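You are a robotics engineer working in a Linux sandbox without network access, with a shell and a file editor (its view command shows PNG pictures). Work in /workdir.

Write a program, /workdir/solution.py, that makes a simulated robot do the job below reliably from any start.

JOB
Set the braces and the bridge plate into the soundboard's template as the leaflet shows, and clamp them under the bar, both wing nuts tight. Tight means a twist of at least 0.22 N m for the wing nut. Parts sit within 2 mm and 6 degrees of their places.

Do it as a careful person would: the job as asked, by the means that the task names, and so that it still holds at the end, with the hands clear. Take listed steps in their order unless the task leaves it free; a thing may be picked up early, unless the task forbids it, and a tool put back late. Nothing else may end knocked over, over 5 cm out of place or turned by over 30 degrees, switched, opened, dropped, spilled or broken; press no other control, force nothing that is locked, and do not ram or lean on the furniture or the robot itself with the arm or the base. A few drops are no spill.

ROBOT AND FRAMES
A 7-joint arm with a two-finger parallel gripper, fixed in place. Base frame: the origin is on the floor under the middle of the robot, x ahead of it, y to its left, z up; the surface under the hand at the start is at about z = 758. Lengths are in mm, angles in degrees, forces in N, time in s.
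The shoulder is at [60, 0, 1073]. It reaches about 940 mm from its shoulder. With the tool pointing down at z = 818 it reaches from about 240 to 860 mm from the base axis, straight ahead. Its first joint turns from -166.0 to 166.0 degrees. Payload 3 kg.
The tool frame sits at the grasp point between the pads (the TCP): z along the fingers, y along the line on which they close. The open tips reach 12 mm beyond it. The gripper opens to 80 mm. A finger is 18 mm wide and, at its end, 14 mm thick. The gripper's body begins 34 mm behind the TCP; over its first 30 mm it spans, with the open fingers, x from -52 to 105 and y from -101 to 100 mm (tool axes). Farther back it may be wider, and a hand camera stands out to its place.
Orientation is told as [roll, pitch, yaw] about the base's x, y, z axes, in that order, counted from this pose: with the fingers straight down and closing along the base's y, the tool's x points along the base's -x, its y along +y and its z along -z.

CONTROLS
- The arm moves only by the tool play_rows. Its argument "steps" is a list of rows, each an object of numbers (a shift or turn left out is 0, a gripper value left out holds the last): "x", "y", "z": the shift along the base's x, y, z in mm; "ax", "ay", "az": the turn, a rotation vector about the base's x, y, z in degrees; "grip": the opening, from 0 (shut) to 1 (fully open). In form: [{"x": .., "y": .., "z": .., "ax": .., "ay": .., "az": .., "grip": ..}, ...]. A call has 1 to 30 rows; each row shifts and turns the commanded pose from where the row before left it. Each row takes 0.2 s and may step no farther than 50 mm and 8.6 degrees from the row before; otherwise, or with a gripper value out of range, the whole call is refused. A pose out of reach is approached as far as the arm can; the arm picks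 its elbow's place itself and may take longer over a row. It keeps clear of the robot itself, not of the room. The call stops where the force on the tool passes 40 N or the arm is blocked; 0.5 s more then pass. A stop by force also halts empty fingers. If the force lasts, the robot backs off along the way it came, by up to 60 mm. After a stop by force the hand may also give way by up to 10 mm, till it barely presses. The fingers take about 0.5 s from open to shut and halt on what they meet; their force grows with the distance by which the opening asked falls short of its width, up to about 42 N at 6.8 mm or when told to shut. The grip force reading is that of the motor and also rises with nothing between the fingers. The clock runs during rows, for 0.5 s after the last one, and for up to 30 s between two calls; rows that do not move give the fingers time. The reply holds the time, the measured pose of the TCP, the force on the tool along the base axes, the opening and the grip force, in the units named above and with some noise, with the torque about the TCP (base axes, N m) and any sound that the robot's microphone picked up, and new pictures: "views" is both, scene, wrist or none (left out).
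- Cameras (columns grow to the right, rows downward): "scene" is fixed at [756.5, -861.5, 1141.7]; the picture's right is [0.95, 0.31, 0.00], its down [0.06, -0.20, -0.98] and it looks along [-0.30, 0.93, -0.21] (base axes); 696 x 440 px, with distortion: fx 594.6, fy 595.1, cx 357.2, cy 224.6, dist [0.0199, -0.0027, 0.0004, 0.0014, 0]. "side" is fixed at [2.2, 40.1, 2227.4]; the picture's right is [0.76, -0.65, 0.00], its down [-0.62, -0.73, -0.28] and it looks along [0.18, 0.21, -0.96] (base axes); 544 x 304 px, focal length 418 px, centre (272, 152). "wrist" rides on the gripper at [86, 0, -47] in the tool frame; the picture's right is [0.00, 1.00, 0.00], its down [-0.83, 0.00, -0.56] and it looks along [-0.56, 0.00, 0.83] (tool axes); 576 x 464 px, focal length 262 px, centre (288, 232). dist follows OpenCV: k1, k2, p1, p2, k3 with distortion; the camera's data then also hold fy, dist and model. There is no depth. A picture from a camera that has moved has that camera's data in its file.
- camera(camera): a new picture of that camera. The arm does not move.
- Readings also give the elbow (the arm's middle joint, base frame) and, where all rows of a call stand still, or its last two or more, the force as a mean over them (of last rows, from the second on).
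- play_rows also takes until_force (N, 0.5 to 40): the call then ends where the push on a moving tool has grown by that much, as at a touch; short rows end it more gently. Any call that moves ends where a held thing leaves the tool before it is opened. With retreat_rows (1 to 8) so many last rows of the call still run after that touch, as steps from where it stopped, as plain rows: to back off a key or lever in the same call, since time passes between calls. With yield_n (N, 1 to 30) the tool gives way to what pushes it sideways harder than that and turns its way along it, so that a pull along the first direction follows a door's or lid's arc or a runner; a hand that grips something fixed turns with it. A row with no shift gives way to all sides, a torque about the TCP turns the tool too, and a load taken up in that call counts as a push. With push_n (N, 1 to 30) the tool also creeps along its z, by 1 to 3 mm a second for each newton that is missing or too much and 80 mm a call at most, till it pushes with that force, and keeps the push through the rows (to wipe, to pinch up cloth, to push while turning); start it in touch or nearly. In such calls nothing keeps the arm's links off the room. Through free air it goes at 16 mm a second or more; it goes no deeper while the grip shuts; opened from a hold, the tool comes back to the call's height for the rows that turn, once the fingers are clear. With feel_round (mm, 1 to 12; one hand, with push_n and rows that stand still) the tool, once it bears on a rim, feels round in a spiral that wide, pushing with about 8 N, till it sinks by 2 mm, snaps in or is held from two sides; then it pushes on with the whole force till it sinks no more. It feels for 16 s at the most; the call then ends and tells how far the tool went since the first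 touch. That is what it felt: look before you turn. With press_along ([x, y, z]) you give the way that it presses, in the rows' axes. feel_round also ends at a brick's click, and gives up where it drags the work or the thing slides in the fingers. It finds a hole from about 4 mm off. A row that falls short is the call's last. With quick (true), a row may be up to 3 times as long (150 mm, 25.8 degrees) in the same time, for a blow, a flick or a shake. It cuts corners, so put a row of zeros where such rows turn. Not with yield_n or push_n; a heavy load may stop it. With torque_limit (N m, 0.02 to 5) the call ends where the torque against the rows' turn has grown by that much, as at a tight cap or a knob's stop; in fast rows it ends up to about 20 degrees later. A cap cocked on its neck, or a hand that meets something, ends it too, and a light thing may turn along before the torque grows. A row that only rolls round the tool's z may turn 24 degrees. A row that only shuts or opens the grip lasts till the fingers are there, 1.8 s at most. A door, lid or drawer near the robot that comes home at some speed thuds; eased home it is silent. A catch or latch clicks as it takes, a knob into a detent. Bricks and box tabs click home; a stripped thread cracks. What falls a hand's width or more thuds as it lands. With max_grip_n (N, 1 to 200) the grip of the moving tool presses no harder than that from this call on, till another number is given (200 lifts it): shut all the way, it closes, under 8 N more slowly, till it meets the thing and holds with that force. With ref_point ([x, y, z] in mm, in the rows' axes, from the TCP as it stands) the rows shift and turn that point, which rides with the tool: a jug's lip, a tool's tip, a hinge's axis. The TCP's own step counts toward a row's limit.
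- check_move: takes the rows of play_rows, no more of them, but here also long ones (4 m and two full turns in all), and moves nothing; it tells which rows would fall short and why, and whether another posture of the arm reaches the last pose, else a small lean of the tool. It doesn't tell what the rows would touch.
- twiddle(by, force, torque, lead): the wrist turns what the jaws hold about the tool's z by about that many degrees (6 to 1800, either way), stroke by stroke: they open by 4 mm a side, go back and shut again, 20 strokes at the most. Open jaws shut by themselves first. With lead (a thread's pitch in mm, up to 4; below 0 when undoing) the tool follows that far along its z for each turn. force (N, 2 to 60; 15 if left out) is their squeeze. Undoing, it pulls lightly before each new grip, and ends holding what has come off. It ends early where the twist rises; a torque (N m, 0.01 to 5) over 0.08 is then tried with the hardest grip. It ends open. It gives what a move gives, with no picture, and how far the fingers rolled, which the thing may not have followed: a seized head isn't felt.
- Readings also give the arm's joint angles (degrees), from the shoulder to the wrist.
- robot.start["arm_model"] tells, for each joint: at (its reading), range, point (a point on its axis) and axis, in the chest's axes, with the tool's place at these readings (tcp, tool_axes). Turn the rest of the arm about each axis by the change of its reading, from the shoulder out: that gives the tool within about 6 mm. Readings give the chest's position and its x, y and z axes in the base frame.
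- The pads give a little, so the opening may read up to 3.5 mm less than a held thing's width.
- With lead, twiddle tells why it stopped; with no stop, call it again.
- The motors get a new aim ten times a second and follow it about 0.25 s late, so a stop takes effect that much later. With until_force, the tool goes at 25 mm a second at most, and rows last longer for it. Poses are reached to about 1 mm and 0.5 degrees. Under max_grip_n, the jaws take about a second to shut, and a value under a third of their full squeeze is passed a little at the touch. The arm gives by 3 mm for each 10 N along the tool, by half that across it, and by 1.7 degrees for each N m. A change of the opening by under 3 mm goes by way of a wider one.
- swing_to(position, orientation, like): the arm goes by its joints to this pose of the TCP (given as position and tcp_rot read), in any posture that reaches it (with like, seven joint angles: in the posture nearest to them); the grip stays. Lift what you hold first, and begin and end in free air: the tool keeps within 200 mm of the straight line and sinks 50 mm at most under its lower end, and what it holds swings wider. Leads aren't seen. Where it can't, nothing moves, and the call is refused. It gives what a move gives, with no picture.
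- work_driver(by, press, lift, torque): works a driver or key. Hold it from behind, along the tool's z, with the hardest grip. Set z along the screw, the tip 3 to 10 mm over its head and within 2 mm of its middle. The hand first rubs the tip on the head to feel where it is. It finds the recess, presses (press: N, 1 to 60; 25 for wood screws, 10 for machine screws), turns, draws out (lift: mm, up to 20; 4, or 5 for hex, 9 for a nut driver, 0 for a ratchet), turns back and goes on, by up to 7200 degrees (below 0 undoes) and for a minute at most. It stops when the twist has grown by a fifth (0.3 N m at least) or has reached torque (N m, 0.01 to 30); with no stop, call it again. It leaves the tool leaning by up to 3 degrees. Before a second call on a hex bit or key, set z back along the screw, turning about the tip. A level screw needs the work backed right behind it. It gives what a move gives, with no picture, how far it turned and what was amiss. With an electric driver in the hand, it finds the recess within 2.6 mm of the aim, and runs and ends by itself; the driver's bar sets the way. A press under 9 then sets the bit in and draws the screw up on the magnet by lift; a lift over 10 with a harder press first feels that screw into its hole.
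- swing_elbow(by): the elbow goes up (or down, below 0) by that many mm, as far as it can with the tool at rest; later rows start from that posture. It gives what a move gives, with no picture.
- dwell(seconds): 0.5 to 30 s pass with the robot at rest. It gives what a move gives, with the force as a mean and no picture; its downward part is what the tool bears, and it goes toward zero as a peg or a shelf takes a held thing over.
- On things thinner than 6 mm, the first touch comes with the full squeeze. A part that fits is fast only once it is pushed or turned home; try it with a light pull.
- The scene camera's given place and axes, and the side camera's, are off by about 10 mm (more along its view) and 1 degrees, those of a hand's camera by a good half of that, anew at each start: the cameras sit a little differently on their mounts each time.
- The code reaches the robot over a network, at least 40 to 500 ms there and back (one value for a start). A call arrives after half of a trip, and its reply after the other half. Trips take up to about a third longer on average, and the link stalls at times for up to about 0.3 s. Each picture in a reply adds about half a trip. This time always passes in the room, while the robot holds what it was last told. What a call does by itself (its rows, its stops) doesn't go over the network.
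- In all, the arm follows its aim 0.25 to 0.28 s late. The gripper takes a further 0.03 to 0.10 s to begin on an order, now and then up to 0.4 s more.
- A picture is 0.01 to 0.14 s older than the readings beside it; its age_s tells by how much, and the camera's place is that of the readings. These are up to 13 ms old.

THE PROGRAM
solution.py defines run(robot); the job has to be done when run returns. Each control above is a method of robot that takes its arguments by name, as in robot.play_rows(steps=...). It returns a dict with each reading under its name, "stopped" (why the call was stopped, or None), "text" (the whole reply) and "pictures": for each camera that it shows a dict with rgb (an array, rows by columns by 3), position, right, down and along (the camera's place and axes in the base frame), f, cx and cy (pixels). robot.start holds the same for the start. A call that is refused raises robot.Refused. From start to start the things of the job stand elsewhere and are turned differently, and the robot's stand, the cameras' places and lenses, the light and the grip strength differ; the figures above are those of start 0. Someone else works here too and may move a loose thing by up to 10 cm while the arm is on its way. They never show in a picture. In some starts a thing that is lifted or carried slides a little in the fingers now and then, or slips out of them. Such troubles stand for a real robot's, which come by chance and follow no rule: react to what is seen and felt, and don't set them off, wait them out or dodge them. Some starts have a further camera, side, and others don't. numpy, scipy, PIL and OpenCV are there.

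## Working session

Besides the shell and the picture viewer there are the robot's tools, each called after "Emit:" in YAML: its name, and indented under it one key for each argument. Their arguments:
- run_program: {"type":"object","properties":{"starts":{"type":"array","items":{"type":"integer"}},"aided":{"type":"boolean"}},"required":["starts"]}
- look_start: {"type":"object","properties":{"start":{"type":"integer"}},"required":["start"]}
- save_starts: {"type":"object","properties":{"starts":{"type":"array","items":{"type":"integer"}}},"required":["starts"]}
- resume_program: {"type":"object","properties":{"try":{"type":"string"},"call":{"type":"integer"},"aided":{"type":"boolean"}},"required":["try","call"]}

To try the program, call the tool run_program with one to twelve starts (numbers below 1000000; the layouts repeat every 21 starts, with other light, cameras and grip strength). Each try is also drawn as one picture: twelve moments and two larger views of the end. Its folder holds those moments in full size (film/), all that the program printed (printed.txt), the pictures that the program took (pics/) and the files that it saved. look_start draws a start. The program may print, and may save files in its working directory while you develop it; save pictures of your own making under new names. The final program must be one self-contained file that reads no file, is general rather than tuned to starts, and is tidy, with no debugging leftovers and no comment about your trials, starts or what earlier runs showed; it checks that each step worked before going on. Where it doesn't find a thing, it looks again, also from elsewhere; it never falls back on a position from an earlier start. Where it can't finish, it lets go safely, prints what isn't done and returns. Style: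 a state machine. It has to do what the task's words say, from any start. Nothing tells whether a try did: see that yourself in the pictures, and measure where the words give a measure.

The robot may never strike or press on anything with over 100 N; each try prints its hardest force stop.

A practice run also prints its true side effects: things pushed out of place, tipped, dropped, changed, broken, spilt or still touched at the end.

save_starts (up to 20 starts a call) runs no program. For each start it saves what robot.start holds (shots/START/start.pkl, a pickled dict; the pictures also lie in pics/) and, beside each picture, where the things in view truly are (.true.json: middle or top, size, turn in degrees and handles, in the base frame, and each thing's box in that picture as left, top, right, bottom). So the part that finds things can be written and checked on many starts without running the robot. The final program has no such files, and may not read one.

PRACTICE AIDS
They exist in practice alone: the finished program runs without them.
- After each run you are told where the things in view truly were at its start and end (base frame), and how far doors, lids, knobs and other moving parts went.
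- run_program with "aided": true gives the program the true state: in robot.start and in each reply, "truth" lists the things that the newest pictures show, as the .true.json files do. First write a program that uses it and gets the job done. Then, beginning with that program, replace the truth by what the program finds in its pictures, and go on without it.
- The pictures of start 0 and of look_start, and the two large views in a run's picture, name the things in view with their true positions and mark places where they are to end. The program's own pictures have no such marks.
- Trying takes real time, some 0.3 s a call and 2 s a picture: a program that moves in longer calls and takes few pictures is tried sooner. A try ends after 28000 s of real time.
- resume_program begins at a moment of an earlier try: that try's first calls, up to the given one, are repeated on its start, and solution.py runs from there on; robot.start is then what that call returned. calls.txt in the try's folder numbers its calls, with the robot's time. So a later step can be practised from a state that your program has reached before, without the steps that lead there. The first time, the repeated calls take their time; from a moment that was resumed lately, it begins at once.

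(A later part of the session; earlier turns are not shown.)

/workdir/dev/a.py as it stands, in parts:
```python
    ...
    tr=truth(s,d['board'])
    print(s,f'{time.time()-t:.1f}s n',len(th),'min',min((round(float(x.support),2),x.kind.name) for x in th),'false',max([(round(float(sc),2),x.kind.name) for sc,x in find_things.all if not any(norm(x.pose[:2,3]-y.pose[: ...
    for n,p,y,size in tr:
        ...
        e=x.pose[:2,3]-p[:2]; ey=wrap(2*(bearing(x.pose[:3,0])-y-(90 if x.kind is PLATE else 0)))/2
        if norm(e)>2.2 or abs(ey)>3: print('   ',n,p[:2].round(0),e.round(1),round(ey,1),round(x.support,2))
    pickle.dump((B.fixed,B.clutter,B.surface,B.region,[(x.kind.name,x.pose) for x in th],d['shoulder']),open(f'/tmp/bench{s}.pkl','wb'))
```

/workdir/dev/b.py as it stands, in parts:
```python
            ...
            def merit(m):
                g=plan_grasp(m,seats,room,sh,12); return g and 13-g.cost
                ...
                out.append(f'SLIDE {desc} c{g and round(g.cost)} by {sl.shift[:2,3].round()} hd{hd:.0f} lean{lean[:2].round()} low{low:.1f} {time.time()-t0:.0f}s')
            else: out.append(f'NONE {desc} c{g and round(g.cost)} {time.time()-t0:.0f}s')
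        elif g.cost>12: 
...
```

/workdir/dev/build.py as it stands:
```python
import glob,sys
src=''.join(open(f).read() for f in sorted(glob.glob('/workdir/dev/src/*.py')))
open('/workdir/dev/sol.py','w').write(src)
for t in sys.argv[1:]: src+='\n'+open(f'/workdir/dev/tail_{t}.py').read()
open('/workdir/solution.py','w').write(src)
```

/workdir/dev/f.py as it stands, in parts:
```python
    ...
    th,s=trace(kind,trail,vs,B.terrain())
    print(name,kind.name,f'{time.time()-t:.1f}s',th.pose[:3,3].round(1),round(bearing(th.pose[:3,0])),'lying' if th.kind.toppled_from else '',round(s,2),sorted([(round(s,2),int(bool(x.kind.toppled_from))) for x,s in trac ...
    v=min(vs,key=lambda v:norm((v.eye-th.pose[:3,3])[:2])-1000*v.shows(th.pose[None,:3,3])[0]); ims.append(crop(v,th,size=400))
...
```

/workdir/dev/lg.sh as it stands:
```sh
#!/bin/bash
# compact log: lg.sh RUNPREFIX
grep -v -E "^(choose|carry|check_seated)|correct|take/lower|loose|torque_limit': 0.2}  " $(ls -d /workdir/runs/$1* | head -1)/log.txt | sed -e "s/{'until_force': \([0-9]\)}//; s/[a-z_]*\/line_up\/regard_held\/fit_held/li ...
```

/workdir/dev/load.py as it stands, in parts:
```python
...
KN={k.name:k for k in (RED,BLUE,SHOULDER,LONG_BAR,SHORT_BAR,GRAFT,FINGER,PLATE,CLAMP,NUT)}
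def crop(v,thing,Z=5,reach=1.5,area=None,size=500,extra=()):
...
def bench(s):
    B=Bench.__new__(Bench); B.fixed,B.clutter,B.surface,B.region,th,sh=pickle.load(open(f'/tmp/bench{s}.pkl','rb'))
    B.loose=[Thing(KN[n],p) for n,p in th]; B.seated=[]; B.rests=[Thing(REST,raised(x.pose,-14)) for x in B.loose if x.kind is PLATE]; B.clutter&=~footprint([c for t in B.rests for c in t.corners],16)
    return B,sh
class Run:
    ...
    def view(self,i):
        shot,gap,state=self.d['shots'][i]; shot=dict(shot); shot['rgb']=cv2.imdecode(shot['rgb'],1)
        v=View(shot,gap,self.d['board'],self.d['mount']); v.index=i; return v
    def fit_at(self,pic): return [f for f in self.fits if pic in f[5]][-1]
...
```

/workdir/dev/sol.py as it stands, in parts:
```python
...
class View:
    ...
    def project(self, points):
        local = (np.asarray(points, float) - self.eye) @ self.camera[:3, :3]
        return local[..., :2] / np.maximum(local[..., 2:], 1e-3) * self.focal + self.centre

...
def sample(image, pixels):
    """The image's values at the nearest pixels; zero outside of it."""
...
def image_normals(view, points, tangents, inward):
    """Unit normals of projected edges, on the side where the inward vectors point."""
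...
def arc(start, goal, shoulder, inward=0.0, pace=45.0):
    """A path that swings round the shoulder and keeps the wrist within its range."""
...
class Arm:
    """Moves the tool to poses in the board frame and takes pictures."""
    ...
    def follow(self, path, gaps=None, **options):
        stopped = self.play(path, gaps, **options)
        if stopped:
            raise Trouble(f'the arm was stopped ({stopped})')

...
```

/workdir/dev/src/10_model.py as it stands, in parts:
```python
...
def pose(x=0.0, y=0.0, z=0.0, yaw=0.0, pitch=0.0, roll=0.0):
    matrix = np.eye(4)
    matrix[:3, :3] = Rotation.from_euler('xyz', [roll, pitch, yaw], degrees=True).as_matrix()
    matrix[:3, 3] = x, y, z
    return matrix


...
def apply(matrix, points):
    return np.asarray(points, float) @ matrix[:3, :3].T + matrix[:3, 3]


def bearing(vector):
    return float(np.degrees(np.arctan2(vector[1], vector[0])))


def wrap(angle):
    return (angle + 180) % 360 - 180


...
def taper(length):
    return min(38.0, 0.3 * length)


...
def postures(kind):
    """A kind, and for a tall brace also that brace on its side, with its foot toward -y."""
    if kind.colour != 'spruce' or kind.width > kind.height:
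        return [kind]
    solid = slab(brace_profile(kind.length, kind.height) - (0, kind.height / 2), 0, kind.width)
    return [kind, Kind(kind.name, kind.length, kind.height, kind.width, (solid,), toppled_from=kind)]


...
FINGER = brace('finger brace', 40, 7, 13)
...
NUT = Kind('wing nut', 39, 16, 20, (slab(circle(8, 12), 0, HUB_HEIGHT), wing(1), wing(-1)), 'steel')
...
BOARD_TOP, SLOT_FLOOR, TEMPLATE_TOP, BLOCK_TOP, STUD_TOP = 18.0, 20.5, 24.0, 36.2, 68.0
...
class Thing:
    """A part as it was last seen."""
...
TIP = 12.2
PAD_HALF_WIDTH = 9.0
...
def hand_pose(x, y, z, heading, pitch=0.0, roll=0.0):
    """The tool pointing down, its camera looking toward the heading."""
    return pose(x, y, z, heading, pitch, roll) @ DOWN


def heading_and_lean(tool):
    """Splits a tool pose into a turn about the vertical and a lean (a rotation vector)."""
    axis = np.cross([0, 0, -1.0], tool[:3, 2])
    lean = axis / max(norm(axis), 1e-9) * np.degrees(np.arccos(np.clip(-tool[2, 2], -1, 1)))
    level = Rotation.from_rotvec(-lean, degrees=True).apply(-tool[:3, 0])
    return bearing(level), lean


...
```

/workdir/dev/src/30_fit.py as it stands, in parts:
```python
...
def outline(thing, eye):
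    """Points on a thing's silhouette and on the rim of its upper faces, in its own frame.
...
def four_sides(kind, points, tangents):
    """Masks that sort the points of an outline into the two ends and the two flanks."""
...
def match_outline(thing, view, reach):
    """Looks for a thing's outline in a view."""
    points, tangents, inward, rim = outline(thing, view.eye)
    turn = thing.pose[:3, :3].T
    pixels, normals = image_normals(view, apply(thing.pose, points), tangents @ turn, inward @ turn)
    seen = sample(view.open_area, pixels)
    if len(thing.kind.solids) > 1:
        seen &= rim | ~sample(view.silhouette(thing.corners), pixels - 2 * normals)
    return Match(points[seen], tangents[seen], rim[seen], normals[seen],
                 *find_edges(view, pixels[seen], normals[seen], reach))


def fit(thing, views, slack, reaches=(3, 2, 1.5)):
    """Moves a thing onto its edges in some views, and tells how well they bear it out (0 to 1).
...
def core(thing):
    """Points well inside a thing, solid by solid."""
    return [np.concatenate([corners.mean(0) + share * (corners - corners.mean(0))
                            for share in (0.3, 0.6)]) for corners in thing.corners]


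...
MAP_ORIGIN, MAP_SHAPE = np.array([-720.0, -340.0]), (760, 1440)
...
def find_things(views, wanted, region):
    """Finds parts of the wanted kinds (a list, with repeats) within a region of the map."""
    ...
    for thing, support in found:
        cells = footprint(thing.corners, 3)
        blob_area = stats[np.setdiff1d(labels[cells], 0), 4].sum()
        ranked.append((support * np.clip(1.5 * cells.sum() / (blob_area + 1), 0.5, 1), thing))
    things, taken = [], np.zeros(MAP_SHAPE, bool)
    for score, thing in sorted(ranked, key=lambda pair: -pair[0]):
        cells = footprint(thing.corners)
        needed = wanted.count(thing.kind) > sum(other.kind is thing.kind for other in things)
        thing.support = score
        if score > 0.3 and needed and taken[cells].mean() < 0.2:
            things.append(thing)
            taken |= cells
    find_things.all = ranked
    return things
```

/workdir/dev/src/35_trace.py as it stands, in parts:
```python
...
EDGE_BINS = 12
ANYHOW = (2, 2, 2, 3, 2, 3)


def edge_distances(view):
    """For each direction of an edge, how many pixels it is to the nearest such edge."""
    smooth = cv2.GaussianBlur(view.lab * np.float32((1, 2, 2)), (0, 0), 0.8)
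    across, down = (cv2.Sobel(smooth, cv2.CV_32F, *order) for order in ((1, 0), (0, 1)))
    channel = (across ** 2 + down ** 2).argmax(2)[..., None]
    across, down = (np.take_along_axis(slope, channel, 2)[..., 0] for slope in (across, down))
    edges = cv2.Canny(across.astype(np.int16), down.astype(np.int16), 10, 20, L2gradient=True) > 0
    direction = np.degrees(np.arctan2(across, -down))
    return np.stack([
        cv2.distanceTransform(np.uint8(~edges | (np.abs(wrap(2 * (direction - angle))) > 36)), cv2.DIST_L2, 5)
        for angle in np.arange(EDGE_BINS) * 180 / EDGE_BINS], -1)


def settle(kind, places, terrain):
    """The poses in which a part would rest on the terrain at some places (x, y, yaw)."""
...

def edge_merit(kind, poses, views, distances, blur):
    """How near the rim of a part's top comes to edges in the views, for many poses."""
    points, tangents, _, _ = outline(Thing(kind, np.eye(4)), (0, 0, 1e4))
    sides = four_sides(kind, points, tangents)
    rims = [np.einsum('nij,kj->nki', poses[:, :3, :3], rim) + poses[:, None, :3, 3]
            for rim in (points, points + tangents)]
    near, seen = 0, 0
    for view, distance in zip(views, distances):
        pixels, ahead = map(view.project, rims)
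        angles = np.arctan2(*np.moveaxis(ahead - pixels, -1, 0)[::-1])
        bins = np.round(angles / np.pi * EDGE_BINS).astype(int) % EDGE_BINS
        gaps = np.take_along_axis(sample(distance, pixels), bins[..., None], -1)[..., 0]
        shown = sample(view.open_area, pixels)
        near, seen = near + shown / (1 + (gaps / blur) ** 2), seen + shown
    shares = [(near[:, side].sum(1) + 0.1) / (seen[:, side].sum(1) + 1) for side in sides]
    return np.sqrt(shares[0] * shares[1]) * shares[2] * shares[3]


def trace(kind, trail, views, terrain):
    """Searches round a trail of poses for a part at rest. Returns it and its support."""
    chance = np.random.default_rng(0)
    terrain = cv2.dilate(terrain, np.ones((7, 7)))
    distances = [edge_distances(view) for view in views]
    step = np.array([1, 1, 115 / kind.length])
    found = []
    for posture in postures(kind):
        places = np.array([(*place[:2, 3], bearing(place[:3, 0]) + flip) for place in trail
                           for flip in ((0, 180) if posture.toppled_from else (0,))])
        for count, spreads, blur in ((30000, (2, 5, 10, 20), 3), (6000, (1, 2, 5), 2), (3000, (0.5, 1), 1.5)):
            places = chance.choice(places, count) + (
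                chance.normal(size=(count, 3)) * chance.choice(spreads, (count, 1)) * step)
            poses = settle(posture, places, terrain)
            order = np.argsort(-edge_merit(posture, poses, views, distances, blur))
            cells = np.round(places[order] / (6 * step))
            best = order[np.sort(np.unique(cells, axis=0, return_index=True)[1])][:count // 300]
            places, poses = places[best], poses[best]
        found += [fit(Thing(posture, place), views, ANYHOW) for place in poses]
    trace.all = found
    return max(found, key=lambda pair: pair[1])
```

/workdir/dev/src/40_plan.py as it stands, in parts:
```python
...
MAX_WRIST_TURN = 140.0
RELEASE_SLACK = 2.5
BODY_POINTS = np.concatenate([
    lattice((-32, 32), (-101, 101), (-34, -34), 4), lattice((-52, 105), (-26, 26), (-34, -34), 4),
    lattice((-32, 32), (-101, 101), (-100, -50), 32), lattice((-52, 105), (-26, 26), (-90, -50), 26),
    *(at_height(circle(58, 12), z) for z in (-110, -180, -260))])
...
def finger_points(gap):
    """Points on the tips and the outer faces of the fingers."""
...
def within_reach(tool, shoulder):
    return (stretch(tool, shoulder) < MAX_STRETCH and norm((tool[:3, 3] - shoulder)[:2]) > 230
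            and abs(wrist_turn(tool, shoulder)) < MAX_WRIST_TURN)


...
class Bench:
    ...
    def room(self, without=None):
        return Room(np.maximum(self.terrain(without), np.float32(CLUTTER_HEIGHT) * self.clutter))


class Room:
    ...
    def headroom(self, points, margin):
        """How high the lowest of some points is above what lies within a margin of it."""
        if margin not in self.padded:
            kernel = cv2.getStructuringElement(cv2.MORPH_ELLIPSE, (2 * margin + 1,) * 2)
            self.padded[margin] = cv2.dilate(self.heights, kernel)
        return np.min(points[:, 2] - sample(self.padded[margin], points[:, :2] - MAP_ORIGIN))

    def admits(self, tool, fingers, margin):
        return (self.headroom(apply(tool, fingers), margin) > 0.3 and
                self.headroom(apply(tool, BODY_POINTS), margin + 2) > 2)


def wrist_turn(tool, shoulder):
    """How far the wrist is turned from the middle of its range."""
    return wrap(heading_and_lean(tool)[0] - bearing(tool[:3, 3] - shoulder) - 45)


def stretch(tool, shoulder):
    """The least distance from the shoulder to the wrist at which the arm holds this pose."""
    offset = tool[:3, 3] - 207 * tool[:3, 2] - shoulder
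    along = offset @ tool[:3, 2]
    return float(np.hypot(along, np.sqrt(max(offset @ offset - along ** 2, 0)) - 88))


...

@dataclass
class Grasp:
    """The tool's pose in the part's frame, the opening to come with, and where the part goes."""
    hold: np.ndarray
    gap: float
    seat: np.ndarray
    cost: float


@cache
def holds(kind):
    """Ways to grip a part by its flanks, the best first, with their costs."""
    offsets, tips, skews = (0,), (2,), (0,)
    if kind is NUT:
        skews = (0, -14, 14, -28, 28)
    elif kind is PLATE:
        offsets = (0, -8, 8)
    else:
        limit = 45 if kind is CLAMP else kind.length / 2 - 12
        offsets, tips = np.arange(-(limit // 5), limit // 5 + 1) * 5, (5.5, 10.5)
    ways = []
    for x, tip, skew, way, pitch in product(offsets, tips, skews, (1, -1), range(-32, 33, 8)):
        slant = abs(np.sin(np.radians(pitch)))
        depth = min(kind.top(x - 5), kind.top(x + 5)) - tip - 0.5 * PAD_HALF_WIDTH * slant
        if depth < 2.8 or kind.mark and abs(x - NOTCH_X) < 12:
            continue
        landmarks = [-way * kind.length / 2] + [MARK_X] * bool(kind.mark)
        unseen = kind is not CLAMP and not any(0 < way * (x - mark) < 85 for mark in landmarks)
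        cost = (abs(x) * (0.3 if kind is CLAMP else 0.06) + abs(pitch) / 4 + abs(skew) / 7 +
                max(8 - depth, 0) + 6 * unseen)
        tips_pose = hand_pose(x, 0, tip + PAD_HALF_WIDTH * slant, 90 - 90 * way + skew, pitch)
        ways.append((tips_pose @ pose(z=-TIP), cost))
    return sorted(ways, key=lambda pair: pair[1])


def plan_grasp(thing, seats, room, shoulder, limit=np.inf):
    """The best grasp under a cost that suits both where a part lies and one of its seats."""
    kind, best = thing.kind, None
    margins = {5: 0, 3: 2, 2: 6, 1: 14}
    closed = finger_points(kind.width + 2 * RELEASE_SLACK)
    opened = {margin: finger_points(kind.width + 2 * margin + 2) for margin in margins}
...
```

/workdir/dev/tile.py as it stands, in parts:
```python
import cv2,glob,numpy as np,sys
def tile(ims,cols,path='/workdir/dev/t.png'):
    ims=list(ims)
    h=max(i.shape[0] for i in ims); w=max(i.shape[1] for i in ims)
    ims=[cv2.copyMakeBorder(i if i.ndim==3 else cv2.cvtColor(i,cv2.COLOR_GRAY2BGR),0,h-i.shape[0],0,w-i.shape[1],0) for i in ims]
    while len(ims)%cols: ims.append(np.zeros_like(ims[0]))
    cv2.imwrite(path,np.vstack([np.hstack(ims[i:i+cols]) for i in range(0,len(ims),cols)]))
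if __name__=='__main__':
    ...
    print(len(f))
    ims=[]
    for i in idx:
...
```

```bash
cd /workdir; grep -h -E "play seat" runs/01[67]*/log.txt | awk '{print $2}' | sort | uniq -c; for r in 016_start12 016_start4 017_start1 017_start3 017_start9 017_start20; do dev/lg.sh $r | grep -E "^seat|play seat" | awk '/^seat/{printf "\n%s %s:", $2,$3; next} {match($0,/\[[^]]*\]/); split(substr($0,RSTART+1,RLENGTH-2),a," "); printf " %s(%.1f,%.1f,%.1f)", ($2=="seat"?"F":"L"), a[1],a[2],a[3]}'; done | cut -c1-200
```

```text
     48 seat
     74 seat/line_up/correct
     83 seat/lower

bridge plate: L(0.5,-0.3,1.7)
red-marked cross: L(-0.2,-0.2,1.2) F(1.2,-0.0,1.1) L(0.1,0.1,1.4) F(1.0,-0.3,1.3) L(0.4,0.4,1.3) F(-0.3,-0.4,0.9)
blue-marked cross: L(-0.1,-0.4,0.0)
long tone: L(0.6,-0.1,0.7)
short tone: L(-0.9,0.3,4.3) F(0.9,-0.5,0.3)
finger brace: L(-0.0,-0.6,4.7) F(-1.7,-1.9,0.8)
finger brace: L(0.1,-0.6,4.8) F(1.1,1.5,1.3) L(0.5,0.9,0.3)
finger brace: L(-0.4,-0.1,0.3)
finger brace: L(-0.2,0.4,0.1)
flat neck: L(-0.1,0.1,3.1) F(1.3,-0.1,-0.7)
wide shoulder:
wide shoulder: L(-0.1,0.7,-0.2)
clamp bar: L(0.5,-0.1,-1.3)
bridge plate: L(-0.1,1.0,2.7)
red-marked cross: L(-1.0,-0.2,3.0) F(-0.1,-0.2,0.9)
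blue-marked cross: L(-1.3,0.0,7.8) F(0.7,-0.4,1.1) L(-0.0,0.6,0.2)
long tone: L(0.3,0.4,0.0)
short tone: L(-0.5,0.7,3.6) F(0.1,-0.6,-0.1)
finger brace: L(1.0,0.6,-0.3)
finger brace: L(-0.6,-0.0,0.3)
finger brace: L(-0.1,-0.4,0.3)
finger brace: L(-0.5,-0.5,2.9) F(0.0,-0.5,-0.3)
flat neck:
bridge plate: L(0.9,-0.7,4.0) F(-0.4,-0.7,1.6)
red-marked cross: L(0.4,0.1,-0.2)
blue-marked cross: L(0.4,-1.2,8.0) F(-0.1,0.0,-0.1)
long tone: L(0.5,0.0,3.4) F(0.7,-1.3,-0.5)
short tone: L(-0.6,-0.1,0.1)
finger brace: L(0.1,-0.2,3.0) F(-0.2,0.9,-0.2)
finger brace: L(0.7,-0.5,3.1) F(-0.3,0.3,0.1)
finger brace: L(-1.4,-0.7,2.6) F(1.1,-2.9,0.1)
finger brace: L(-0.6,-0.2,-0.1)
bridge plate: L(-0.3,-0.3,3.1) F(0.4,-1.3,2.8)
red-marked cross: L(0.1,0.2,0.7)
blue-marked cross: L(0.9,0.7,7.8) F(-1.0,0.0,-0.3)
long tone: L(0.2,0.1,2.9) F(-1.4,8.8,1.0) L(-1.4,8.8,1.0) F(-3.0,11.0,0.9)
bridge plate: L(0.2,-0.7,2.5)
red-marked cross: L(0.6,0.4,-0.7)
blue-marked cross: L(-0.8,-0.1,14.9) F(0.3,0.2,-0.4)
long tone: L(-0.4,0.9,2.0) F(0.2,1.6,-1.0)
short tone: L(0.2,0.6,-0.3)
finger brace: L(-0.1,0.6,6.1) F(-2.7,-3.1,2.9)
finger brace: L(0.4,0.6,0.1)
finger brace: L(-1.0,-0.9,3.6) F(-0.2,0.6,-0.6)
finger brace: L(-0.8,0.6,3.7) F(1.2,-0.2,0.6)
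flat neck: L(-0.2,-0.4,0.1)
wide shoulder: L(-0.2,1.2,3.4) F(-0.4,0.0,-1.1)
clamp bar: L(0.5,0.9,0.5)
bridge plate: L(0.2,-1.6,1.8)
red-marked cross: L(-0.8,0.6,4.4) F(0.7,-1.3,0.3)
blue-marked cross: L(-0.0,1.6,14.9) F(0.7,-0.5,0.0)
long tone: L(-0.2,0.8,3.2) F(0.4,-0.7,-0.0)
short tone: L(0.1,0.2,2.6) F(0.4,0.4,-0.5)
finger brace: L(-0.2,-0.5,-0.3)
finger brace: L(0.0,-0.3,-0.1)
finger brace: L(-0.4,-0.0,3.0) F(1.1,-0.7,-0.2)
finger brace: L(0.5,0.9,-0.2)
flat neck: L(-0.8,0.6,3.0) F(0.5,0.1,-0.8)
wide shoulder: L(-1.1,0.4,5.9) F(1.0,-0.2,1.8) L(1.0,-0.2,1.8) F(0.5,0.7,1.7) L(-0.9,0.9,5.7) F(-0.4,0.0,1.3) L(-0.4,0.0,1.4) F(0.3,0.4,0.5)
clamp bar: L(0.1,-0.1,0.0)
```

```bash
cd /workdir; grep -H "fit check_seated finger" runs/01[67]*/log.txt | grep -E " 0\.[4567][0-9]? pics" | cut -c1-200; python3 - <<'E'
import sys; sys.path.insert(0,'dev')
from load import *
import re,subprocess
out=subprocess.getoutput('grep -H "fit check_seated finger" runs/01[67]*/log.txt | grep -E " 0\\.[45][0-9]? pics"')
ims=[]
for l in out.split('\n'):
    R=Run(l.split('/')[1]); 
    for i in eval(l.split('pics')[1]):
        f=R.fit_at(i); ims.append(crop(R.view(i),Thing(KN[f[1]],f[3]),size=400,Z=3))
tile(ims,4)
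E
```

```text
runs/017_start1/log.txt:   fit check_seated finger brace [ 6.82 -0.35  1.83 -0.86 -7.07 -0.66] 0.65 pics [92, 93]
runs/017_start7/log.txt:   fit check_seated finger brace [-0.1  -0.27 -0.43 -0.88 -0.16  0.57] 0.49 pics [111, 112]
runs/017_start7/log.txt:   fit check_seated finger brace [-0.68 -0.69 -0.43  0.69  0.32  0.53] 0.77 pics [121, 122]
runs/017_start9/log.txt:   fit check_seated finger brace [-0.54 -0.78 -0.37 -1.28 -2.64  0.4 ] 0.58 pics [41, 42]
runs/017_start9/log.txt:   fit check_seated finger brace [-0.3   0.04  0.08 -0.24 -3.13 -0.23] 0.49 pics [46, 47]
runs/017_start9/log.txt:   fit check_seated finger brace [ 1.3  -0.79 -0.51 -0.48  0.64 -0.61] 0.72 pics [65, 66]
```

View /workdir/dev/t.png

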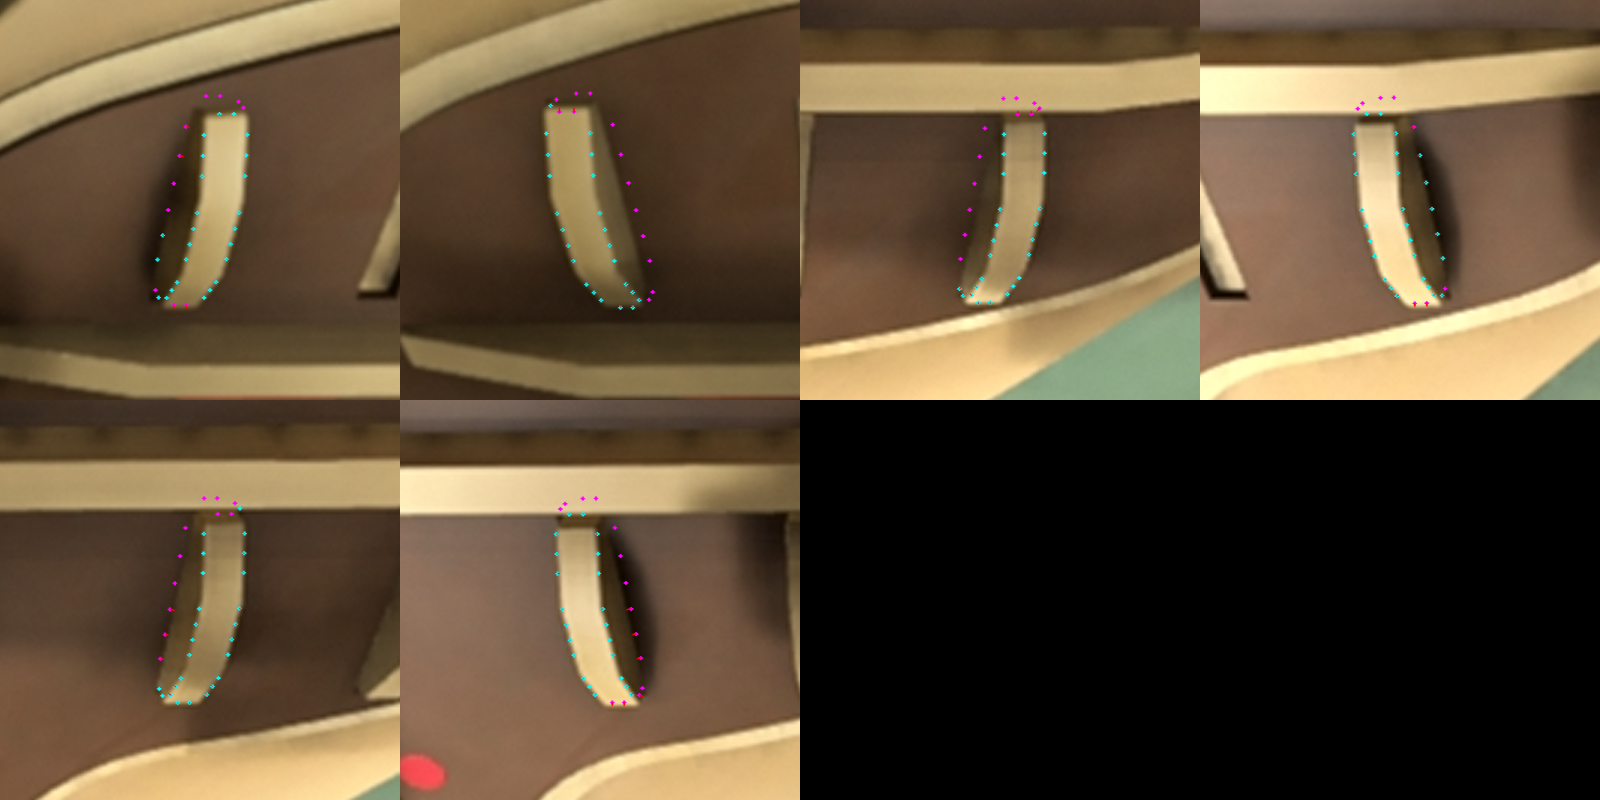

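```bash
cd /workdir; cat > dev/ed.py <<'E'
def sub(f,a,b):
    f='/workdir/dev/src/'+f; s=open(f).read(); assert s.count(a)==1,(f,s.count(a),a); open(f,'w').write(s.replace(a,b))
def between(f,a,z,b):
    """replace from the start of a up to (not including) z"""
    f='/workdir/dev/src/'+f; s=open(f).read(); i=s.index(a); j=s.index(z,i+1) if z else len(s); open(f,'w').write(s[:i]+b+s[j:])
E
python3 - <<'E'
import sys; sys.path.insert(0,'dev')
from ed import *
sub('30_fit.py',"""    pixels, normals = image_normals(view, apply(thing.pose, points), tangents @ turn, inward @ turn)
    seen = sample(view.open_area, pixels)
""","""    places = apply(thing.pose, points)
    pixels, normals = image_normals(view, places, tangents @ turn, inward @ turn)
    in_slot = np.all(np.abs(places - (0, 0, SLOT_FLOOR)) < (170, 120, 2.5), axis=1)
    seen = sample(view.open_area, pixels) & ~in_slot
""")
sub('30_fit.py',"        thing.support = score\n","")
sub('30_fit.py',"    find_things.all = ranked\n","")
sub('35_trace.py',"""    return np.stack([
        cv2.distanceTransform(np.uint8(~edges | (np.abs(wrap(2 * (direction - angle))) > 36)), cv2.DIST_L2, 5)
        for angle in np.arange(EDGE_BINS) * 180 / EDGE_BINS], -1)
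""","""    askew = [np.abs(wrap(2 * direction - 360 * k / EDGE_BINS)) > 36 for k in range(EDGE_BINS)]
    return np.concatenate([cv2.distanceTransform(np.uint8(~edges | mask), cv2.DIST_L2, 5) for mask in askew])
""")
sub('35_trace.py','''"""For each direction of an edge, how many pixels it is to the nearest such edge."""''','''"""Distances to the nearest edge, as one picture for each direction, one below the other."""''')
between('35_trace.py',"def edge_merit","def trace(",'''def edge_merit(kind, poses, views, distances, blur):
    """How near the rim of a part's top comes to edges in the views, for many poses."""
    points, tangents, _, _ = outline(Thing(kind, np.eye(4)), (0, 0, 1e4))
    sides = [np.flatnonzero(side) for side in four_sides(kind, points, tangents)]
    shares = []
    for side in (side[::len(side) // 6 + 1] for side in sides):
        rim, ahead = (np.swapaxes(poses[:, :3, :3] @ local.T + poses[:, :3, 3:], 1, 2)
                      for local in (points[side], points[side] + tangents[side]))
        near, seen = 0.1, 1
        for view, distance in zip(views, distances):
            pixels = view.project(rim)
            shown = sample(view.open_area, pixels)
            right, down = np.moveaxis(view.project(ahead) - pixels, -1, 0)
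            pixels[..., 1] += np.round(np.arctan2(down, right) / np.pi * EDGE_BINS) % EDGE_BINS * len(view.rgb)
            near += np.sum(shown / (1 + (sample(distance, pixels) / blur) ** 2), axis=1)
            seen += shown.sum(1)
        shares.append(near / seen)
    return np.sqrt(shares[0] * shares[1]) * shares[2] * shares[3]


''')
between('35_trace.py',"def trace(",None,'''def trace(kind, trail, views, terrain):
    """Searches round a trail of poses for a part at rest. Returns it and its support."""
    chance = np.random.default_rng(0)
    terrain = cv2.dilate(terrain, np.ones((7, 7)))
    distances = [edge_distances(view) for view in views]
    step = np.array([1, 1, 115 / kind.length])
    found = []
    for posture in postures(kind):
        places = np.array([(*place[:2, 3], bearing(place[:3, 0]) + flip) for place in trail
                           for flip in ((0, 180) if posture.toppled_from else (0,))])
        for count, spreads, blur, keep in SEARCH_ROUNDS:
            scatter = chance.normal(size=(count, 3)) * chance.choice(spreads, (count, 1))
            places = chance.choice(places, count) + scatter * step
            poses = settle(posture, places, terrain)
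            order = np.argsort(-edge_merit(posture, poses, views, distances, blur))
            distinct = np.unique(np.round(places[order] / (6 * step)), axis=0, return_index=True)[1]
            best = order[np.sort(distinct)[:keep]]
            places, poses = places[best], poses[best]
        found += [fit(Thing(posture, place), views, ANYHOW) for place in poses]
    thing, support = max(found, key=lambda pair: pair[1])
    if thing.kind.mark:
        ways = [thing, Thing(kind, thing.pose @ pose(yaw=180))]
        thing = max(ways, key=lambda way: mark_strength(way, views))
    return thing, support


def mark_strength(thing, views):
    """How strongly a cross brace shows the colour of its mark at the mark's place."""
    pixels = [sample(view.log_rgb, view.project(core(thing)[1])) for view in views]
    red, green, blue = np.concatenate(pixels).mean(0)
    return red - green if thing.kind.mark == 'red' else blue - red


''')
sub('35_trace.py',"ANYHOW = (2, 2, 2, 3, 2, 3)\n","""ANYHOW = (2, 2, 2, 3, 2, 3)
# Poses tried, their spreads in mm, the blur in pixels, and how many are kept.
SEARCH_ROUNDS = [(30000, (2, 5, 10, 20), 3, 100), (6000, (1, 2, 5), 2, 20), (3000, (0.5, 1), 1.5, 6)]
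""")

# ---- slides
between('40_plan.py',"@dataclass\nclass Slide",None,'''@dataclass
class Slide:
    """A way to slide a part, in the part's frame.

    The fingers either press on its top or rake it along from one side.
    """
    hold: np.ndarray
    gap: float
    pressing: bool
    angles: tuple


@cache
def rakes(kind):
    """Ways to push low on a part's flank with the sides of both fingers, the best first."""
    gap = float(np.clip(kind.length - 46, 4, 70))
    ways = []
    for x, angle, way, lean in product((0, -gap / 3, gap / 3), (90, -90), (1, -1), range(0, 33, 8)):
        behind = kind.width / 2 + RAKE_PLAY + (kind.height - 2) * np.tan(np.radians(lean))
        tool = (pose(x, yaw=angle) @ hand_pose(-behind, 0, 2.5, 90 - 90 * way, way * lean) @
                pose(-way * PAD_HALF_WIDTH, 0, -TIP))
        ways.append((abs(x) / 4 + lean, Slide(tool, gap, False, (angle,))))
    return [slide for _, slide in sorted(ways, key=lambda way: way[0])]


@cache
def presses(kind):
    """Ways to press on a part with the fingertips, the best first.

    A tall part tips over unless it goes mostly along its length.
    """
    angles = tuple(angle for angle in range(0, 360, 13 if kind.width < kind.height else 15)
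                   if kind is NUT or abs(np.sin(np.radians(angle))) <= 0.9 * kind.width / kind.height)
    if kind is NUT:
        return [Slide(hand_pose(0, 0, kind.height, heading, pitch) @ pose(z=-TIP), 22, True, angles)
                for pitch in (0, -8, 8) for heading in (90, -90)]
    flat = max(kind.length / 2 - taper(kind.length) - 10, 0)
    leans = [(0, 0), *((pitch, 0) for pitch in (-10, 10, -20, 20, -30, 30)),
             *((0, roll) for roll in (-8, 8, -16, 16))]
    ways = []
    for x, y, heading, (pitch, roll) in product({0, -flat, flat}, (0, -4, 4, -8, 8), range(0, 360, 30), leans):
        if not (pitch or roll) or not (y or heading % 90):
            lowest = pose(8 * np.sign(pitch), 12 * np.sign(roll), -TIP)
            tool = hand_pose(x, y, kind.height, heading, pitch, roll) @ lowest
            ways.append((abs(x) / 20 + abs(y) / 2 + abs(pitch) / 2 + abs(roll), Slide(tool, 0, True, angles)))
    return [slide for _, slide in sorted(ways, key=lambda way: way[0])]


def plan_slide(thing, room, floor, shoulder, merit):
    """A short slide over the floor (a map) to a place that has some merit, and its shift."""
    def admitted(slide, shift):
        tool = shift @ thing.pose @ slide.hold
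        return within_reach(tool, shoulder) and room.admits(tool, finger_points(slide.gap), 3)

    def shift_by(angle, distance):
        return pose(*apply(pose(yaw=bearing(thing.pose[:3, 0]) + angle), (distance, 0, 0)))

    for slides in (rakes(thing.kind), presses(thing.kind)):
        slides = [slide for slide in slides if admitted(slide, np.eye(4))]
        angles = {angle for slide in slides for angle in slide.angles}
        for distance in range(15, 140, 10):
            found = []
            for angle in sorted(angles):
                shift = shift_by(angle, distance)
                moved = Thing(thing.kind, shift @ thing.pose)
                points = moved.underside
                if (room.headroom(points, min(distance // 10, 3)) < -1.5 or
                        not sample(floor, points[:, :2] - MAP_ORIGIN).all()):
                    angles.remove(angle)
                    continue
                slide = next((slide for slide in slides if angle in slide.angles and all(
                    admitted(slide, shift_by(angle, d)) for d in range(distance, 0, -10))), None)
                value = slide and merit(moved)
                if value:
                    found.append((value, slide, shift))
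            if found:
                return max(found, key=lambda way: way[0])[1:]
    return None


''')
sub('40_plan.py',"    angles = tuple(angle for angle in range(0, 360, 13 if kind.width < kind.height else 15)\n                   if kind is NUT or abs(np.sin(np.radians(angle))) <= 0.9 * kind.width / kind.height)\n",
"    angles = tuple(angle for angle in np.arange(28) * 90 / 7\n                   if kind is NUT or abs(np.sin(np.radians(angle))) <= 0.9 * kind.width / kind.height)\n")
sub('40_plan.py',"RELEASE_SLACK = 2.5\n","RELEASE_SLACK = 2.5\nRAKE_PLAY = 5.0\n")
E
python3 dev/build.py log; python3 - <<'E'
import re
s=open('/workdir/dev/a.py').read()
s=s.replace(""",'min',min((round(float(x.support),2),x.kind.name) for x in th),'false',max([(round(float(sc),2),x.kind.name) for sc,x in find_things.all if not any(norm(x.pose[:2,3]-y.pose[:2,3])<y.kind.length/2+5 for y in th)],default=None))""",")").replace(",round(x.support,2))",")")
open('/workdir/dev/a.py','w').write(s)
s=open('/workdir/dev/b.py').read()
i=s.index("            if sl: "); j=s.index("            else: out.append(f'NONE")
s=s[:i]+"""            if sl:
                sl,shift=sl; hd,lean=heading_and_lean(sl.hold)
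                out.append(f'{"PRESS" if sl.pressing else "RAKE"} {desc} c{g and round(g.cost)} by {shift[:2,3].round()} x{sl.hold[0,3]:.0f} hd{hd:.0f} lean{lean[:2].round()} {time.time()-t0:.0f}s')
"""+s[j:]
open('/workdir/dev/b.py','w').write(s)
s=open('/workdir/dev/f.py').read()
s=s.replace(",sorted([(round(s,2),int(bool(x.kind.toppled_from))) for x,s in trace.all],reverse=True)[:12])",")")
open('/workdir/dev/f.py','w').write(s)
E
python3 dev/f.py; (python3 dev/a.py 0 1 2 3 4 5 6 7 8 9 10 > /tmp/a1.txt; python3 dev/b.py 0 1 2 3 4 5 6 7 8 9 10 > /tmp/b1.txt) &  python3 dev/a.py 11 12 13 14 15 16 17 18 19 20 > /tmp/a2.txt; python3 dev/b.py 11 12 13 14 15 16 17 18 19 20 > /tmp/b2.txt; wait; cat /tmp/a1.txt /tmp/a2.txt | tr '\n' ';'; echo; cat /tmp/b1.txt /tmp/b2.txt
```

```text
016_start4 flat neck graft 3.2s [153.3  -3.4  22.5] 90  0.94
017_start1 finger brace 2.6s [108.2  17.1  24.1] -5  0.93
017_start3 long tone bar 3.5s [-101.1   18.4   22.3] -75  0.95
017_start1 finger brace 2.3s [87.6 19.8 17.5] 154  0.39
017_start1 flat neck graft 2.0s [147.8  -2.8  22.4] 90  0.28
017_start1 finger brace 2.6s [ -2.6 -63.9  20.8] -45  0.36
017_start3 short tone bar 2.3s [-105.8   33.6   22.8] -76  0.41
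017_start1 wide shoulder brace 4.1s [117.6 -23.3  26.5] -89 lying 0.12
0 11.2s n 14;1 11.2s n 14;2 10.3s n 14;3 10.0s n 14;4 8.8s n 14;5 10.7s n 14;6 9.6s n 14;7 11.4s n 14;8 10.6s n 14;9 9.8s n 14;10 10.9s n 14;11 10.3s n 14;12 8.7s n 14;13 12.1s n 14;14 10.0s n 14;15 12.6s n 14;16 12.4s n 14;17 12.7s n 14;18 11.1s n 14;19 9.1s n 14;20 10.2s n 14;
0 4s long tone@-411,104,69 r819 c14 x-38 p16 slack6.0
1 4s PRESS finger br@241,-111,-69 r478 cNone by [ 11. -10.] x0 hd60 lean[0. 0.] 0s
2 4s PRESS red-marke@-247,16,-91 r714 c21 by [ -7. -13.] x67 hd0 lean[0. 0.] 1s; RAKE finger br@203,196,53 r762 cNone by [ 28. -21.] x-0 hd90 lean[0. 0.] 0s
3 6s PRESS long tone@-459,49,90 r820 cNone by [  6. -14.] x-27 hd90 lean[10. -0.] 2s; PRESS flat neck@242,-96,-82 r518 cNone by [13. -8.] x9 hd60 lean[0. 0.] 1s
4 3s finger br@177,232,80 r817 c12 x-10 p24 slack6.0
5 3s 
6 4s 
7 10s NONE long tone@-487,48,68 r845 cNone 6s; wing nut@334,126,10 r823 c15 x-5 p24 slack4.0; wing nut@251,-5,113 r671 c16 x-4 p24 slack3.0
8 3s red-marke@-242,-20,-95 r623 c13 x90 p0 slack3.0; wide shou@-384,103,61 r807 c15 x-27 p8 slack6.0
9 3s NONE finger br@238,40,72 r591 cNone 0s; RAKE finger br@191,204,52 r723 cNone by [ 20. -15.] x-0 hd90 lean[0. 0.] 0s
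10 4s short ton@358,243,24 r850 c15 x-25 p24 slack6.0; finger br@371,180,-10 r799 c13 x-3 p16 slack6.0
11 6s RAKE long tone@-483,-114,79 r714 cNone by [25. -5.] x-0 hd90 lean[0. 0.] 1s; wing nut@350,204,126 r818 c13 x-5 p24 slack6.0
12 3s 
13 4s long tone@-471,-14,56 r780 c15 x35 p0 slack4.0; finger br@281,226,-71 r837 c15 x5 p24 slack6.0
14 6s RAKE long tone@-244,21,87 r745 c22 by [-15.   1.] x23 hd90 lean[0. 0.] 0s; PRESS flat neck@338,140,-23 r806 cNone by [-14. -32.] x0 hd90 lean[10. -0.] 2s
15 8s RAKE blue-mark@-491,-38,-84 r790 cNone by [35.  4.] x23 hd-90 lean[0. 0.] 0s; PRESS long tone@-411,122,69 r832 c21 by [  3. -35.] x0 hd90 lean[20. -0.] 4s
16 5s RAKE long tone@-478,62,58 r771 c25 by [13. -8.] x23 hd90 lean[0. 0.] 0s; PRESS finger br@245,-0,-54 r581 c21 by [ 11. -10.] x0 hd90 lean[-30.   0.] 0s
17 4s 
18 11s PRESS long tone@-502,-31,-89 r789 cNone by [ 47. -94.] x27 hd-90 lean[0. 0.] 8s
19 7s NONE finger br@374,180,-12 r843 cNone 0s; PRESS wide shou@-484,38,57 r793 cNone by [33. 11.] x0 hd120 lean[0. 0.] 4s
20 5s red-marke@-464,-103,97 r820 c15 x-102 p8 slack4.0; blue-mark@-277,-11,91 r760 c14 x67 p16 slack6.0; RAKE short ton@307,116,17 r762 cNone by [  7. -24.] x-0 hd90 lean[0. 0.] 0s; RAKE wing nut@249,-95,68 r543 c24 by [14. -6.] x-0 hd90 lean[0. 0.] 0s
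```

```bash
cd /workdir; python3 - <<'E'
import sys; sys.path.insert(0,'dev')
from ed import *
sub('40_plan.py',"pose(-way * PAD_HALF_WIDTH, 0, -TIP))","pose(way * PAD_HALF_WIDTH, 0, -TIP))")
E
python3 dev/build.py log; python3 dev/b.py 2 3 7 9 11 14 > /tmp/b1.txt &  python3 dev/b.py 15 16 18 19 20 > /tmp/b2.txt; wait; cat /tmp/b1.txt /tmp/b2.txt; cat > dev/h.py <<'E'
from load import *
for s,x,y in ((7,-487,48),(19,374,180),(18,-502,-31),(3,-459,49),(15,-411,122),(14,338,140)):
    B,sh=bench(s); th=min(B.loose,key=lambda t:norm(t.pose[:2,3]-(x,y))); room=B.room(th)
    print(s,th.kind.name,'wall',np.argmax(B.fixed[100]<1000)+MAP_ORIGIN[0],'dir to robot in part frame',round(bearing(apply(inv(th.pose),sh))))
    to=apply(inv(th.pose),sh)
    for sl in rakes(th.kind):
        tool=th.pose@sl.hold
        if sl.angles[0]*to[1]>0 and abs(wrist_turn(tool,sh))<175 and sl.hold[0,3]*to[0]>=-1e-6: print('   x',round(sl.hold[0,3]),'hd',round(heading_and_lean(sl.hold)[0]),'lean',round(norm(heading_and_lean(sl.hold)[1])),'stretch',round(stretch(tool,sh)),'wrist',round(wrist_turn(tool,sh)),'fing',round(room.headroom(apply(tool,finger_points(sl.gap)),3)),'body',round(room.headroom(apply(tool,BODY_POINTS),5))) if abs(sl.hold[0,3])>1 or th.kind is FINGER and 0 else None
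E
python3 dev/h.py
```

```text
2 6s PRESS red-marke@-247,16,-91 r714 c21 by [ -7. -13.] x67 hd0 lean[0. 0.] 1s; RAKE finger br@203,196,53 r762 cNone by [ 28. -21.] x-0 hd90 lean[0. 0.] 0s
3 5s RAKE long tone@-459,49,90 r820 cNone by [15. -0.] x-23 hd90 lean[16.  0.] 0s; PRESS flat neck@242,-96,-82 r518 cNone by [13. -8.] x9 hd60 lean[0. 0.] 1s
7 9s NONE long tone@-487,48,68 r845 cNone 5s; wing nut@334,126,10 r823 c15 x-5 p24 slack4.0; wing nut@251,-5,113 r671 c16 x-4 p24 slack3.0
9 3s NONE finger br@238,40,72 r591 cNone 0s; RAKE finger br@191,204,52 r723 cNone by [ 20. -15.] x-0 hd90 lean[16.  0.] 0s
11 4s RAKE long tone@-483,-114,79 r714 cNone by [25. -5.] x23 hd90 lean[0. 0.] 0s; wing nut@350,204,126 r818 c13 x-5 p24 slack6.0
14 4s PRESS long tone@-244,21,87 r745 c22 by [ -7. -13.] x27 hd90 lean[-10.   0.] 1s; RAKE flat neck@338,140,-23 r806 cNone by [-14. -32.] x-0 hd-90 lean[16.  0.] 0s
15 6s RAKE blue-mark@-491,-38,-84 r790 cNone by [35.  4.] x-0 hd-90 lean[-16.   0.] 1s; RAKE long tone@-411,122,69 r832 c21 by [23. -9.] x-23 hd90 lean[24.  0.] 0s
16 4s RAKE long tone@-478,62,58 r771 c25 by [13. -8.] x23 hd90 lean[16.  0.] 0s; PRESS finger br@245,-0,-54 r581 c21 by [ 11. -10.] x0 hd90 lean[-30.   0.] 0s
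18 10s PRESS long tone@-502,-31,-89 r789 cNone by [ 47. -94.] x27 hd-90 lean[0. 0.] 7s
19 10s NONE finger br@374,180,-12 r843 cNone 1s; PRESS wide shou@-484,38,57 r793 cNone by [33. 11.] x0 hd120 lean[0. 0.] 5s
20 6s red-marke@-464,-103,97 r820 c15 x-102 p8 slack4.0; blue-mark@-277,-11,91 r760 c14 x67 p16 slack6.0; RAKE short ton@307,116,17 r762 cNone by [  7. -24.] x-0 hd90 lean[8. 0.] 0s; PRESS wing nut@249,-95,68 r543 c24 by [12. -9.] x0 hd90 lean[0. 0.] 0s
7 long tone bar wall -559.0 dir to robot in part frame -122
   x -23 hd -90 lean 0 stretch 769 wrist 165 fing 2 body -1951
   x -23 hd 90 lean 0 stretch 769 wrist -15 fing 2 body -1951
   x -23 hd -90 lean 8 stretch 747 wrist 165 fing 2 body -1949
   x -23 hd 90 lean 8 stretch 747 wrist -15 fing 2 body -1949
   x -23 hd -90 lean 16 stretch 728 wrist 165 fing 2 body -1946
   x -23 hd 90 lean 16 stretch 728 wrist -15 fing 2 body -1946
   x -23 hd -90 lean 24 stretch 712 wrist 165 fing 3 body -1943
   x -23 hd 90 lean 24 stretch 712 wrist -15 fing 3 body -1943
   x -23 hd -90 lean 32 stretch 700 wrist 165 fing 2 body -1939
   x -23 hd 90 lean 32 stretch 700 wrist -15 fing 2 body -1939
19 finger brace wall -560.0 dir to robot in part frame -103
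   x -1 hd -90 lean 0 stretch 780 wrist 148 fing 2 body 8
   x -1 hd 90 lean 0 stretch 780 wrist -32 fing 2 body 8
   x -1 hd -90 lean 8 stretch 755 wrist 148 fing 2 body 25
   x -1 hd 90 lean 8 stretch 755 wrist -32 fing 2 body 25
   x -1 hd -90 lean 16 stretch 733 wrist 148 fing 2 body 35
   x -1 hd 90 lean 16 stretch 733 wrist -32 fing 2 body 20
   x -1 hd -90 lean 24 stretch 715 wrist 148 fing 3 body 27
   x -1 hd 90 lean 24 stretch 715 wrist -32 fing 3 body 6
   x -1 hd -90 lean 32 stretch 701 wrist 148 fing 2 body 19
   x -1 hd 90 lean 32 stretch 701 wrist -32 fing 2 body -9
18 long tone bar wall -560.0 dir to robot in part frame 51
   x 23 hd 90 lean 0 stretch 709 wrist 172 fing 2 body -1951
   x 23 hd -90 lean 0 stretch 709 wrist -8 fing 2 body -1951
   x 23 hd 90 lean 8 stretch 689 wrist 172 fing 2 body -1945
   x 23 hd -90 lean 8 stretch 689 wrist -8 fing 2 body -1944
   x 23 hd 90 lean 16 stretch 672 wrist 171 fing 2 body -1937
   x 23 hd -90 lean 16 stretch 672 wrist -9 fing 2 body -1937
   x 23 hd 90 lean 24 stretch 657 wrist 171 fing 2 body -1930
   x 23 hd -90 lean 24 stretch 657 wrist -9 fing 2 body -10
   x 23 hd 90 lean 32 stretch 647 wrist 171 fing 2 body -1919
   x 23 hd -90 lean 32 stretch 647 wrist -9 fing 2 body -12
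3 long tone bar wall -560.0 dir to robot in part frame -140
   x -23 hd 90 lean 0 stretch 734 wrist 3 fing 2 body 33
   x -23 hd 90 lean 8 stretch 718 wrist 3 fing 2 body 19
   x -23 hd 90 lean 16 stretch 703 wrist 3 fing 2 body 4
   x -23 hd 90 lean 24 stretch 691 wrist 3 fing 3 body -10
   x -23 hd 90 lean 32 stretch 682 wrist 3 fing 2 body -25
15 long tone bar wall -560.0 dir to robot in part frame -116
   x -23 hd -90 lean 0 stretch 759 wrist 159 fing 2 body 33
   x -23 hd 90 lean 0 stretch 759 wrist -21 fing 2 body 33
   x -23 hd -90 lean 8 stretch 736 wrist 159 fing 2 body 37
   x -23 hd 90 lean 8 stretch 736 wrist -21 fing 2 body 35
   x -23 hd -90 lean 16 stretch 716 wrist 159 fing 2 body 35
   x -23 hd 90 lean 16 stretch 716 wrist -21 fing 2 body 20
   x -23 hd -90 lean 24 stretch 699 wrist 159 fing 3 body 27
   x -23 hd 90 lean 24 stretch 699 wrist -21 fing 3 body 6
   x -23 hd -90 lean 32 stretch 687 wrist 159 fing 2 body 19
   x -23 hd 90 lean 32 stretch 687 wrist -21 fing 2 body -9
14 flat neck graft wall -559.0 dir to robot in part frame -83
   x 17 hd -90 lean 0 stretch 747 wrist 129 fing 2 body 38
   x 17 hd 90 lean 0 stretch 747 wrist -51 fing 2 body 30
   x 17 hd -90 lean 8 stretch 721 wrist 129 fing 2 body 34
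   x 17 hd 90 lean 8 stretch 721 wrist -51 fing 2 body 16
   x 17 hd -90 lean 16 stretch 698 wrist 129 fing 2 body 30
   x 17 hd 90 lean 16 stretch 698 wrist -51 fing 2 body 1
   x 17 hd -90 lean 24 stretch 680 wrist 129 fing 2 body 27
   x 17 hd 90 lean 24 stretch 680 wrist -51 fing 2 body -13
   x 17 hd -90 lean 32 stretch 666 wrist 129 fing 2 body 19
   x 17 hd 90 lean 32 stretch 666 wrist -51 fing 2 body -28
```

```bash
cd /workdir; cat dev/tail_lib.py | head -40; cat > dev/tail_x5.py <<'E'
import pickle
def run(robot):
    arm=Arm(robot); out=[]
    sc=robot.start['pictures']['scene']; eye=np.array(sc['position']); al=np.array(sc['along'])
    p=eye+al*430; p[2]=eye[2]-30
    arm.follow(arc(arm.aim,hand_pose(*p,bearing(al)-90),arm.shoulder))
    for turn in (-90,-180,-270):
        arm.follow(arc(arm.aim,hand_pose(*p,bearing(al)+turn),arm.shoulder)); arm.follow([arm.aim]*2,views='scene')
        out.append((arm.reading['pictures']['scene'],arm.tool)); print(arm.tool[:3,3],p,arm.reading['joint angles'])
    pickle.dump(out,open('hand.pkl','wb'))
E
python3 dev/build.py x5
```

```text
import pickle,time,os
np.set_printoptions(precision=2,suppress=True,linewidth=200)
WANT=[k for k,_ in SLOTS]+[CLAMP,NUT,NUT]
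LOG=[]
def pull_in(tool, shoulder):
    while stretch(tool, shoulder) > 705:
        back = (shoulder - tool[:3, 3]) * [1, 1, 0]
        tool = pose(*back / norm(back) * 10) @ tool
    return tool
def setup(robot):
    arm=Arm(robot)
    board=spot_board(arm.first_view)
    az0=bearing(arm.tool[:3,3]-arm.shoulder)
    for d in (0,35,-35,70,-70):
        if board is not None: break
        p=arm.shoulder+apply(pose(yaw=az0+d),(420,0,0)); arm.follow(arc(arm.aim,hand_pose(*p,az0+d,10),arm.shoulder))
        board=spot_board(arm.look())
    arm.adopt(board,NOMINAL_MOUNT); views=[]
    for p in [(0,-40,250,90,15),(-30,-20,170,170,10),(40,0,140,90,28),(40,-70,130,90,-10),(100,-20,170,10,10)]:
        arm.follow(arc(arm.aim,pull_in(hand_pose(*p),arm.shoulder),arm.shoulder)); views.append(arm.look())
    arm.adopt(*calibrate(views,board))
    for p in [(250,-170,250,90,12),(460,-170,250,80,12),(450,60,250,70,12),(260,70,250,80,12),(-240,-150,250,90,12),(-400,-150,250,105,12),(-330,40,250,110,12)]:
        arm.follow(arc(arm.aim,pull_in(hand_pose(*p),arm.shoulder),arm.shoulder)); views.append(arm.look())
    B=Bench(views); B.update(views,WANT)
    return arm,B
def solid_points(thing):
    k=thing.kind
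    return apply(thing.pose,lattice((-k.length/2,k.length/2),(-k.width/2,k.width/2),(0,0),6))
def snap(arm,tag,**kw):
    v=arm.look(); LOG.append(dict(tag=tag,shot=arm.reading['pictures']['wrist'],gap=arm.gap,board=arm.board,mount=arm.mount,**kw)); pickle.dump(LOG,open('log.pkl','wb')); return v
def register(view,hidden):
    pts,normals,found,_=match_template(view,3)
    keep=~sample(view.silhouette(hidden,4),found)
    pts,normals,found=pts[keep],normals[keep],found[keep]
    f=lambda x:np.r_[np.sum((view.project(apply(pose(*x),pts))-found)*normals,1),0.3*x]
    r=least_squares(f,np.zeros(4),loss='cauchy',f_scale=0.4)
    return r.x,len(pts),np.median(np.abs(r.fun))
def settle(arm,goal,tol=0.25,tries=6):
    errs=[]
    for i in range(tries):
```

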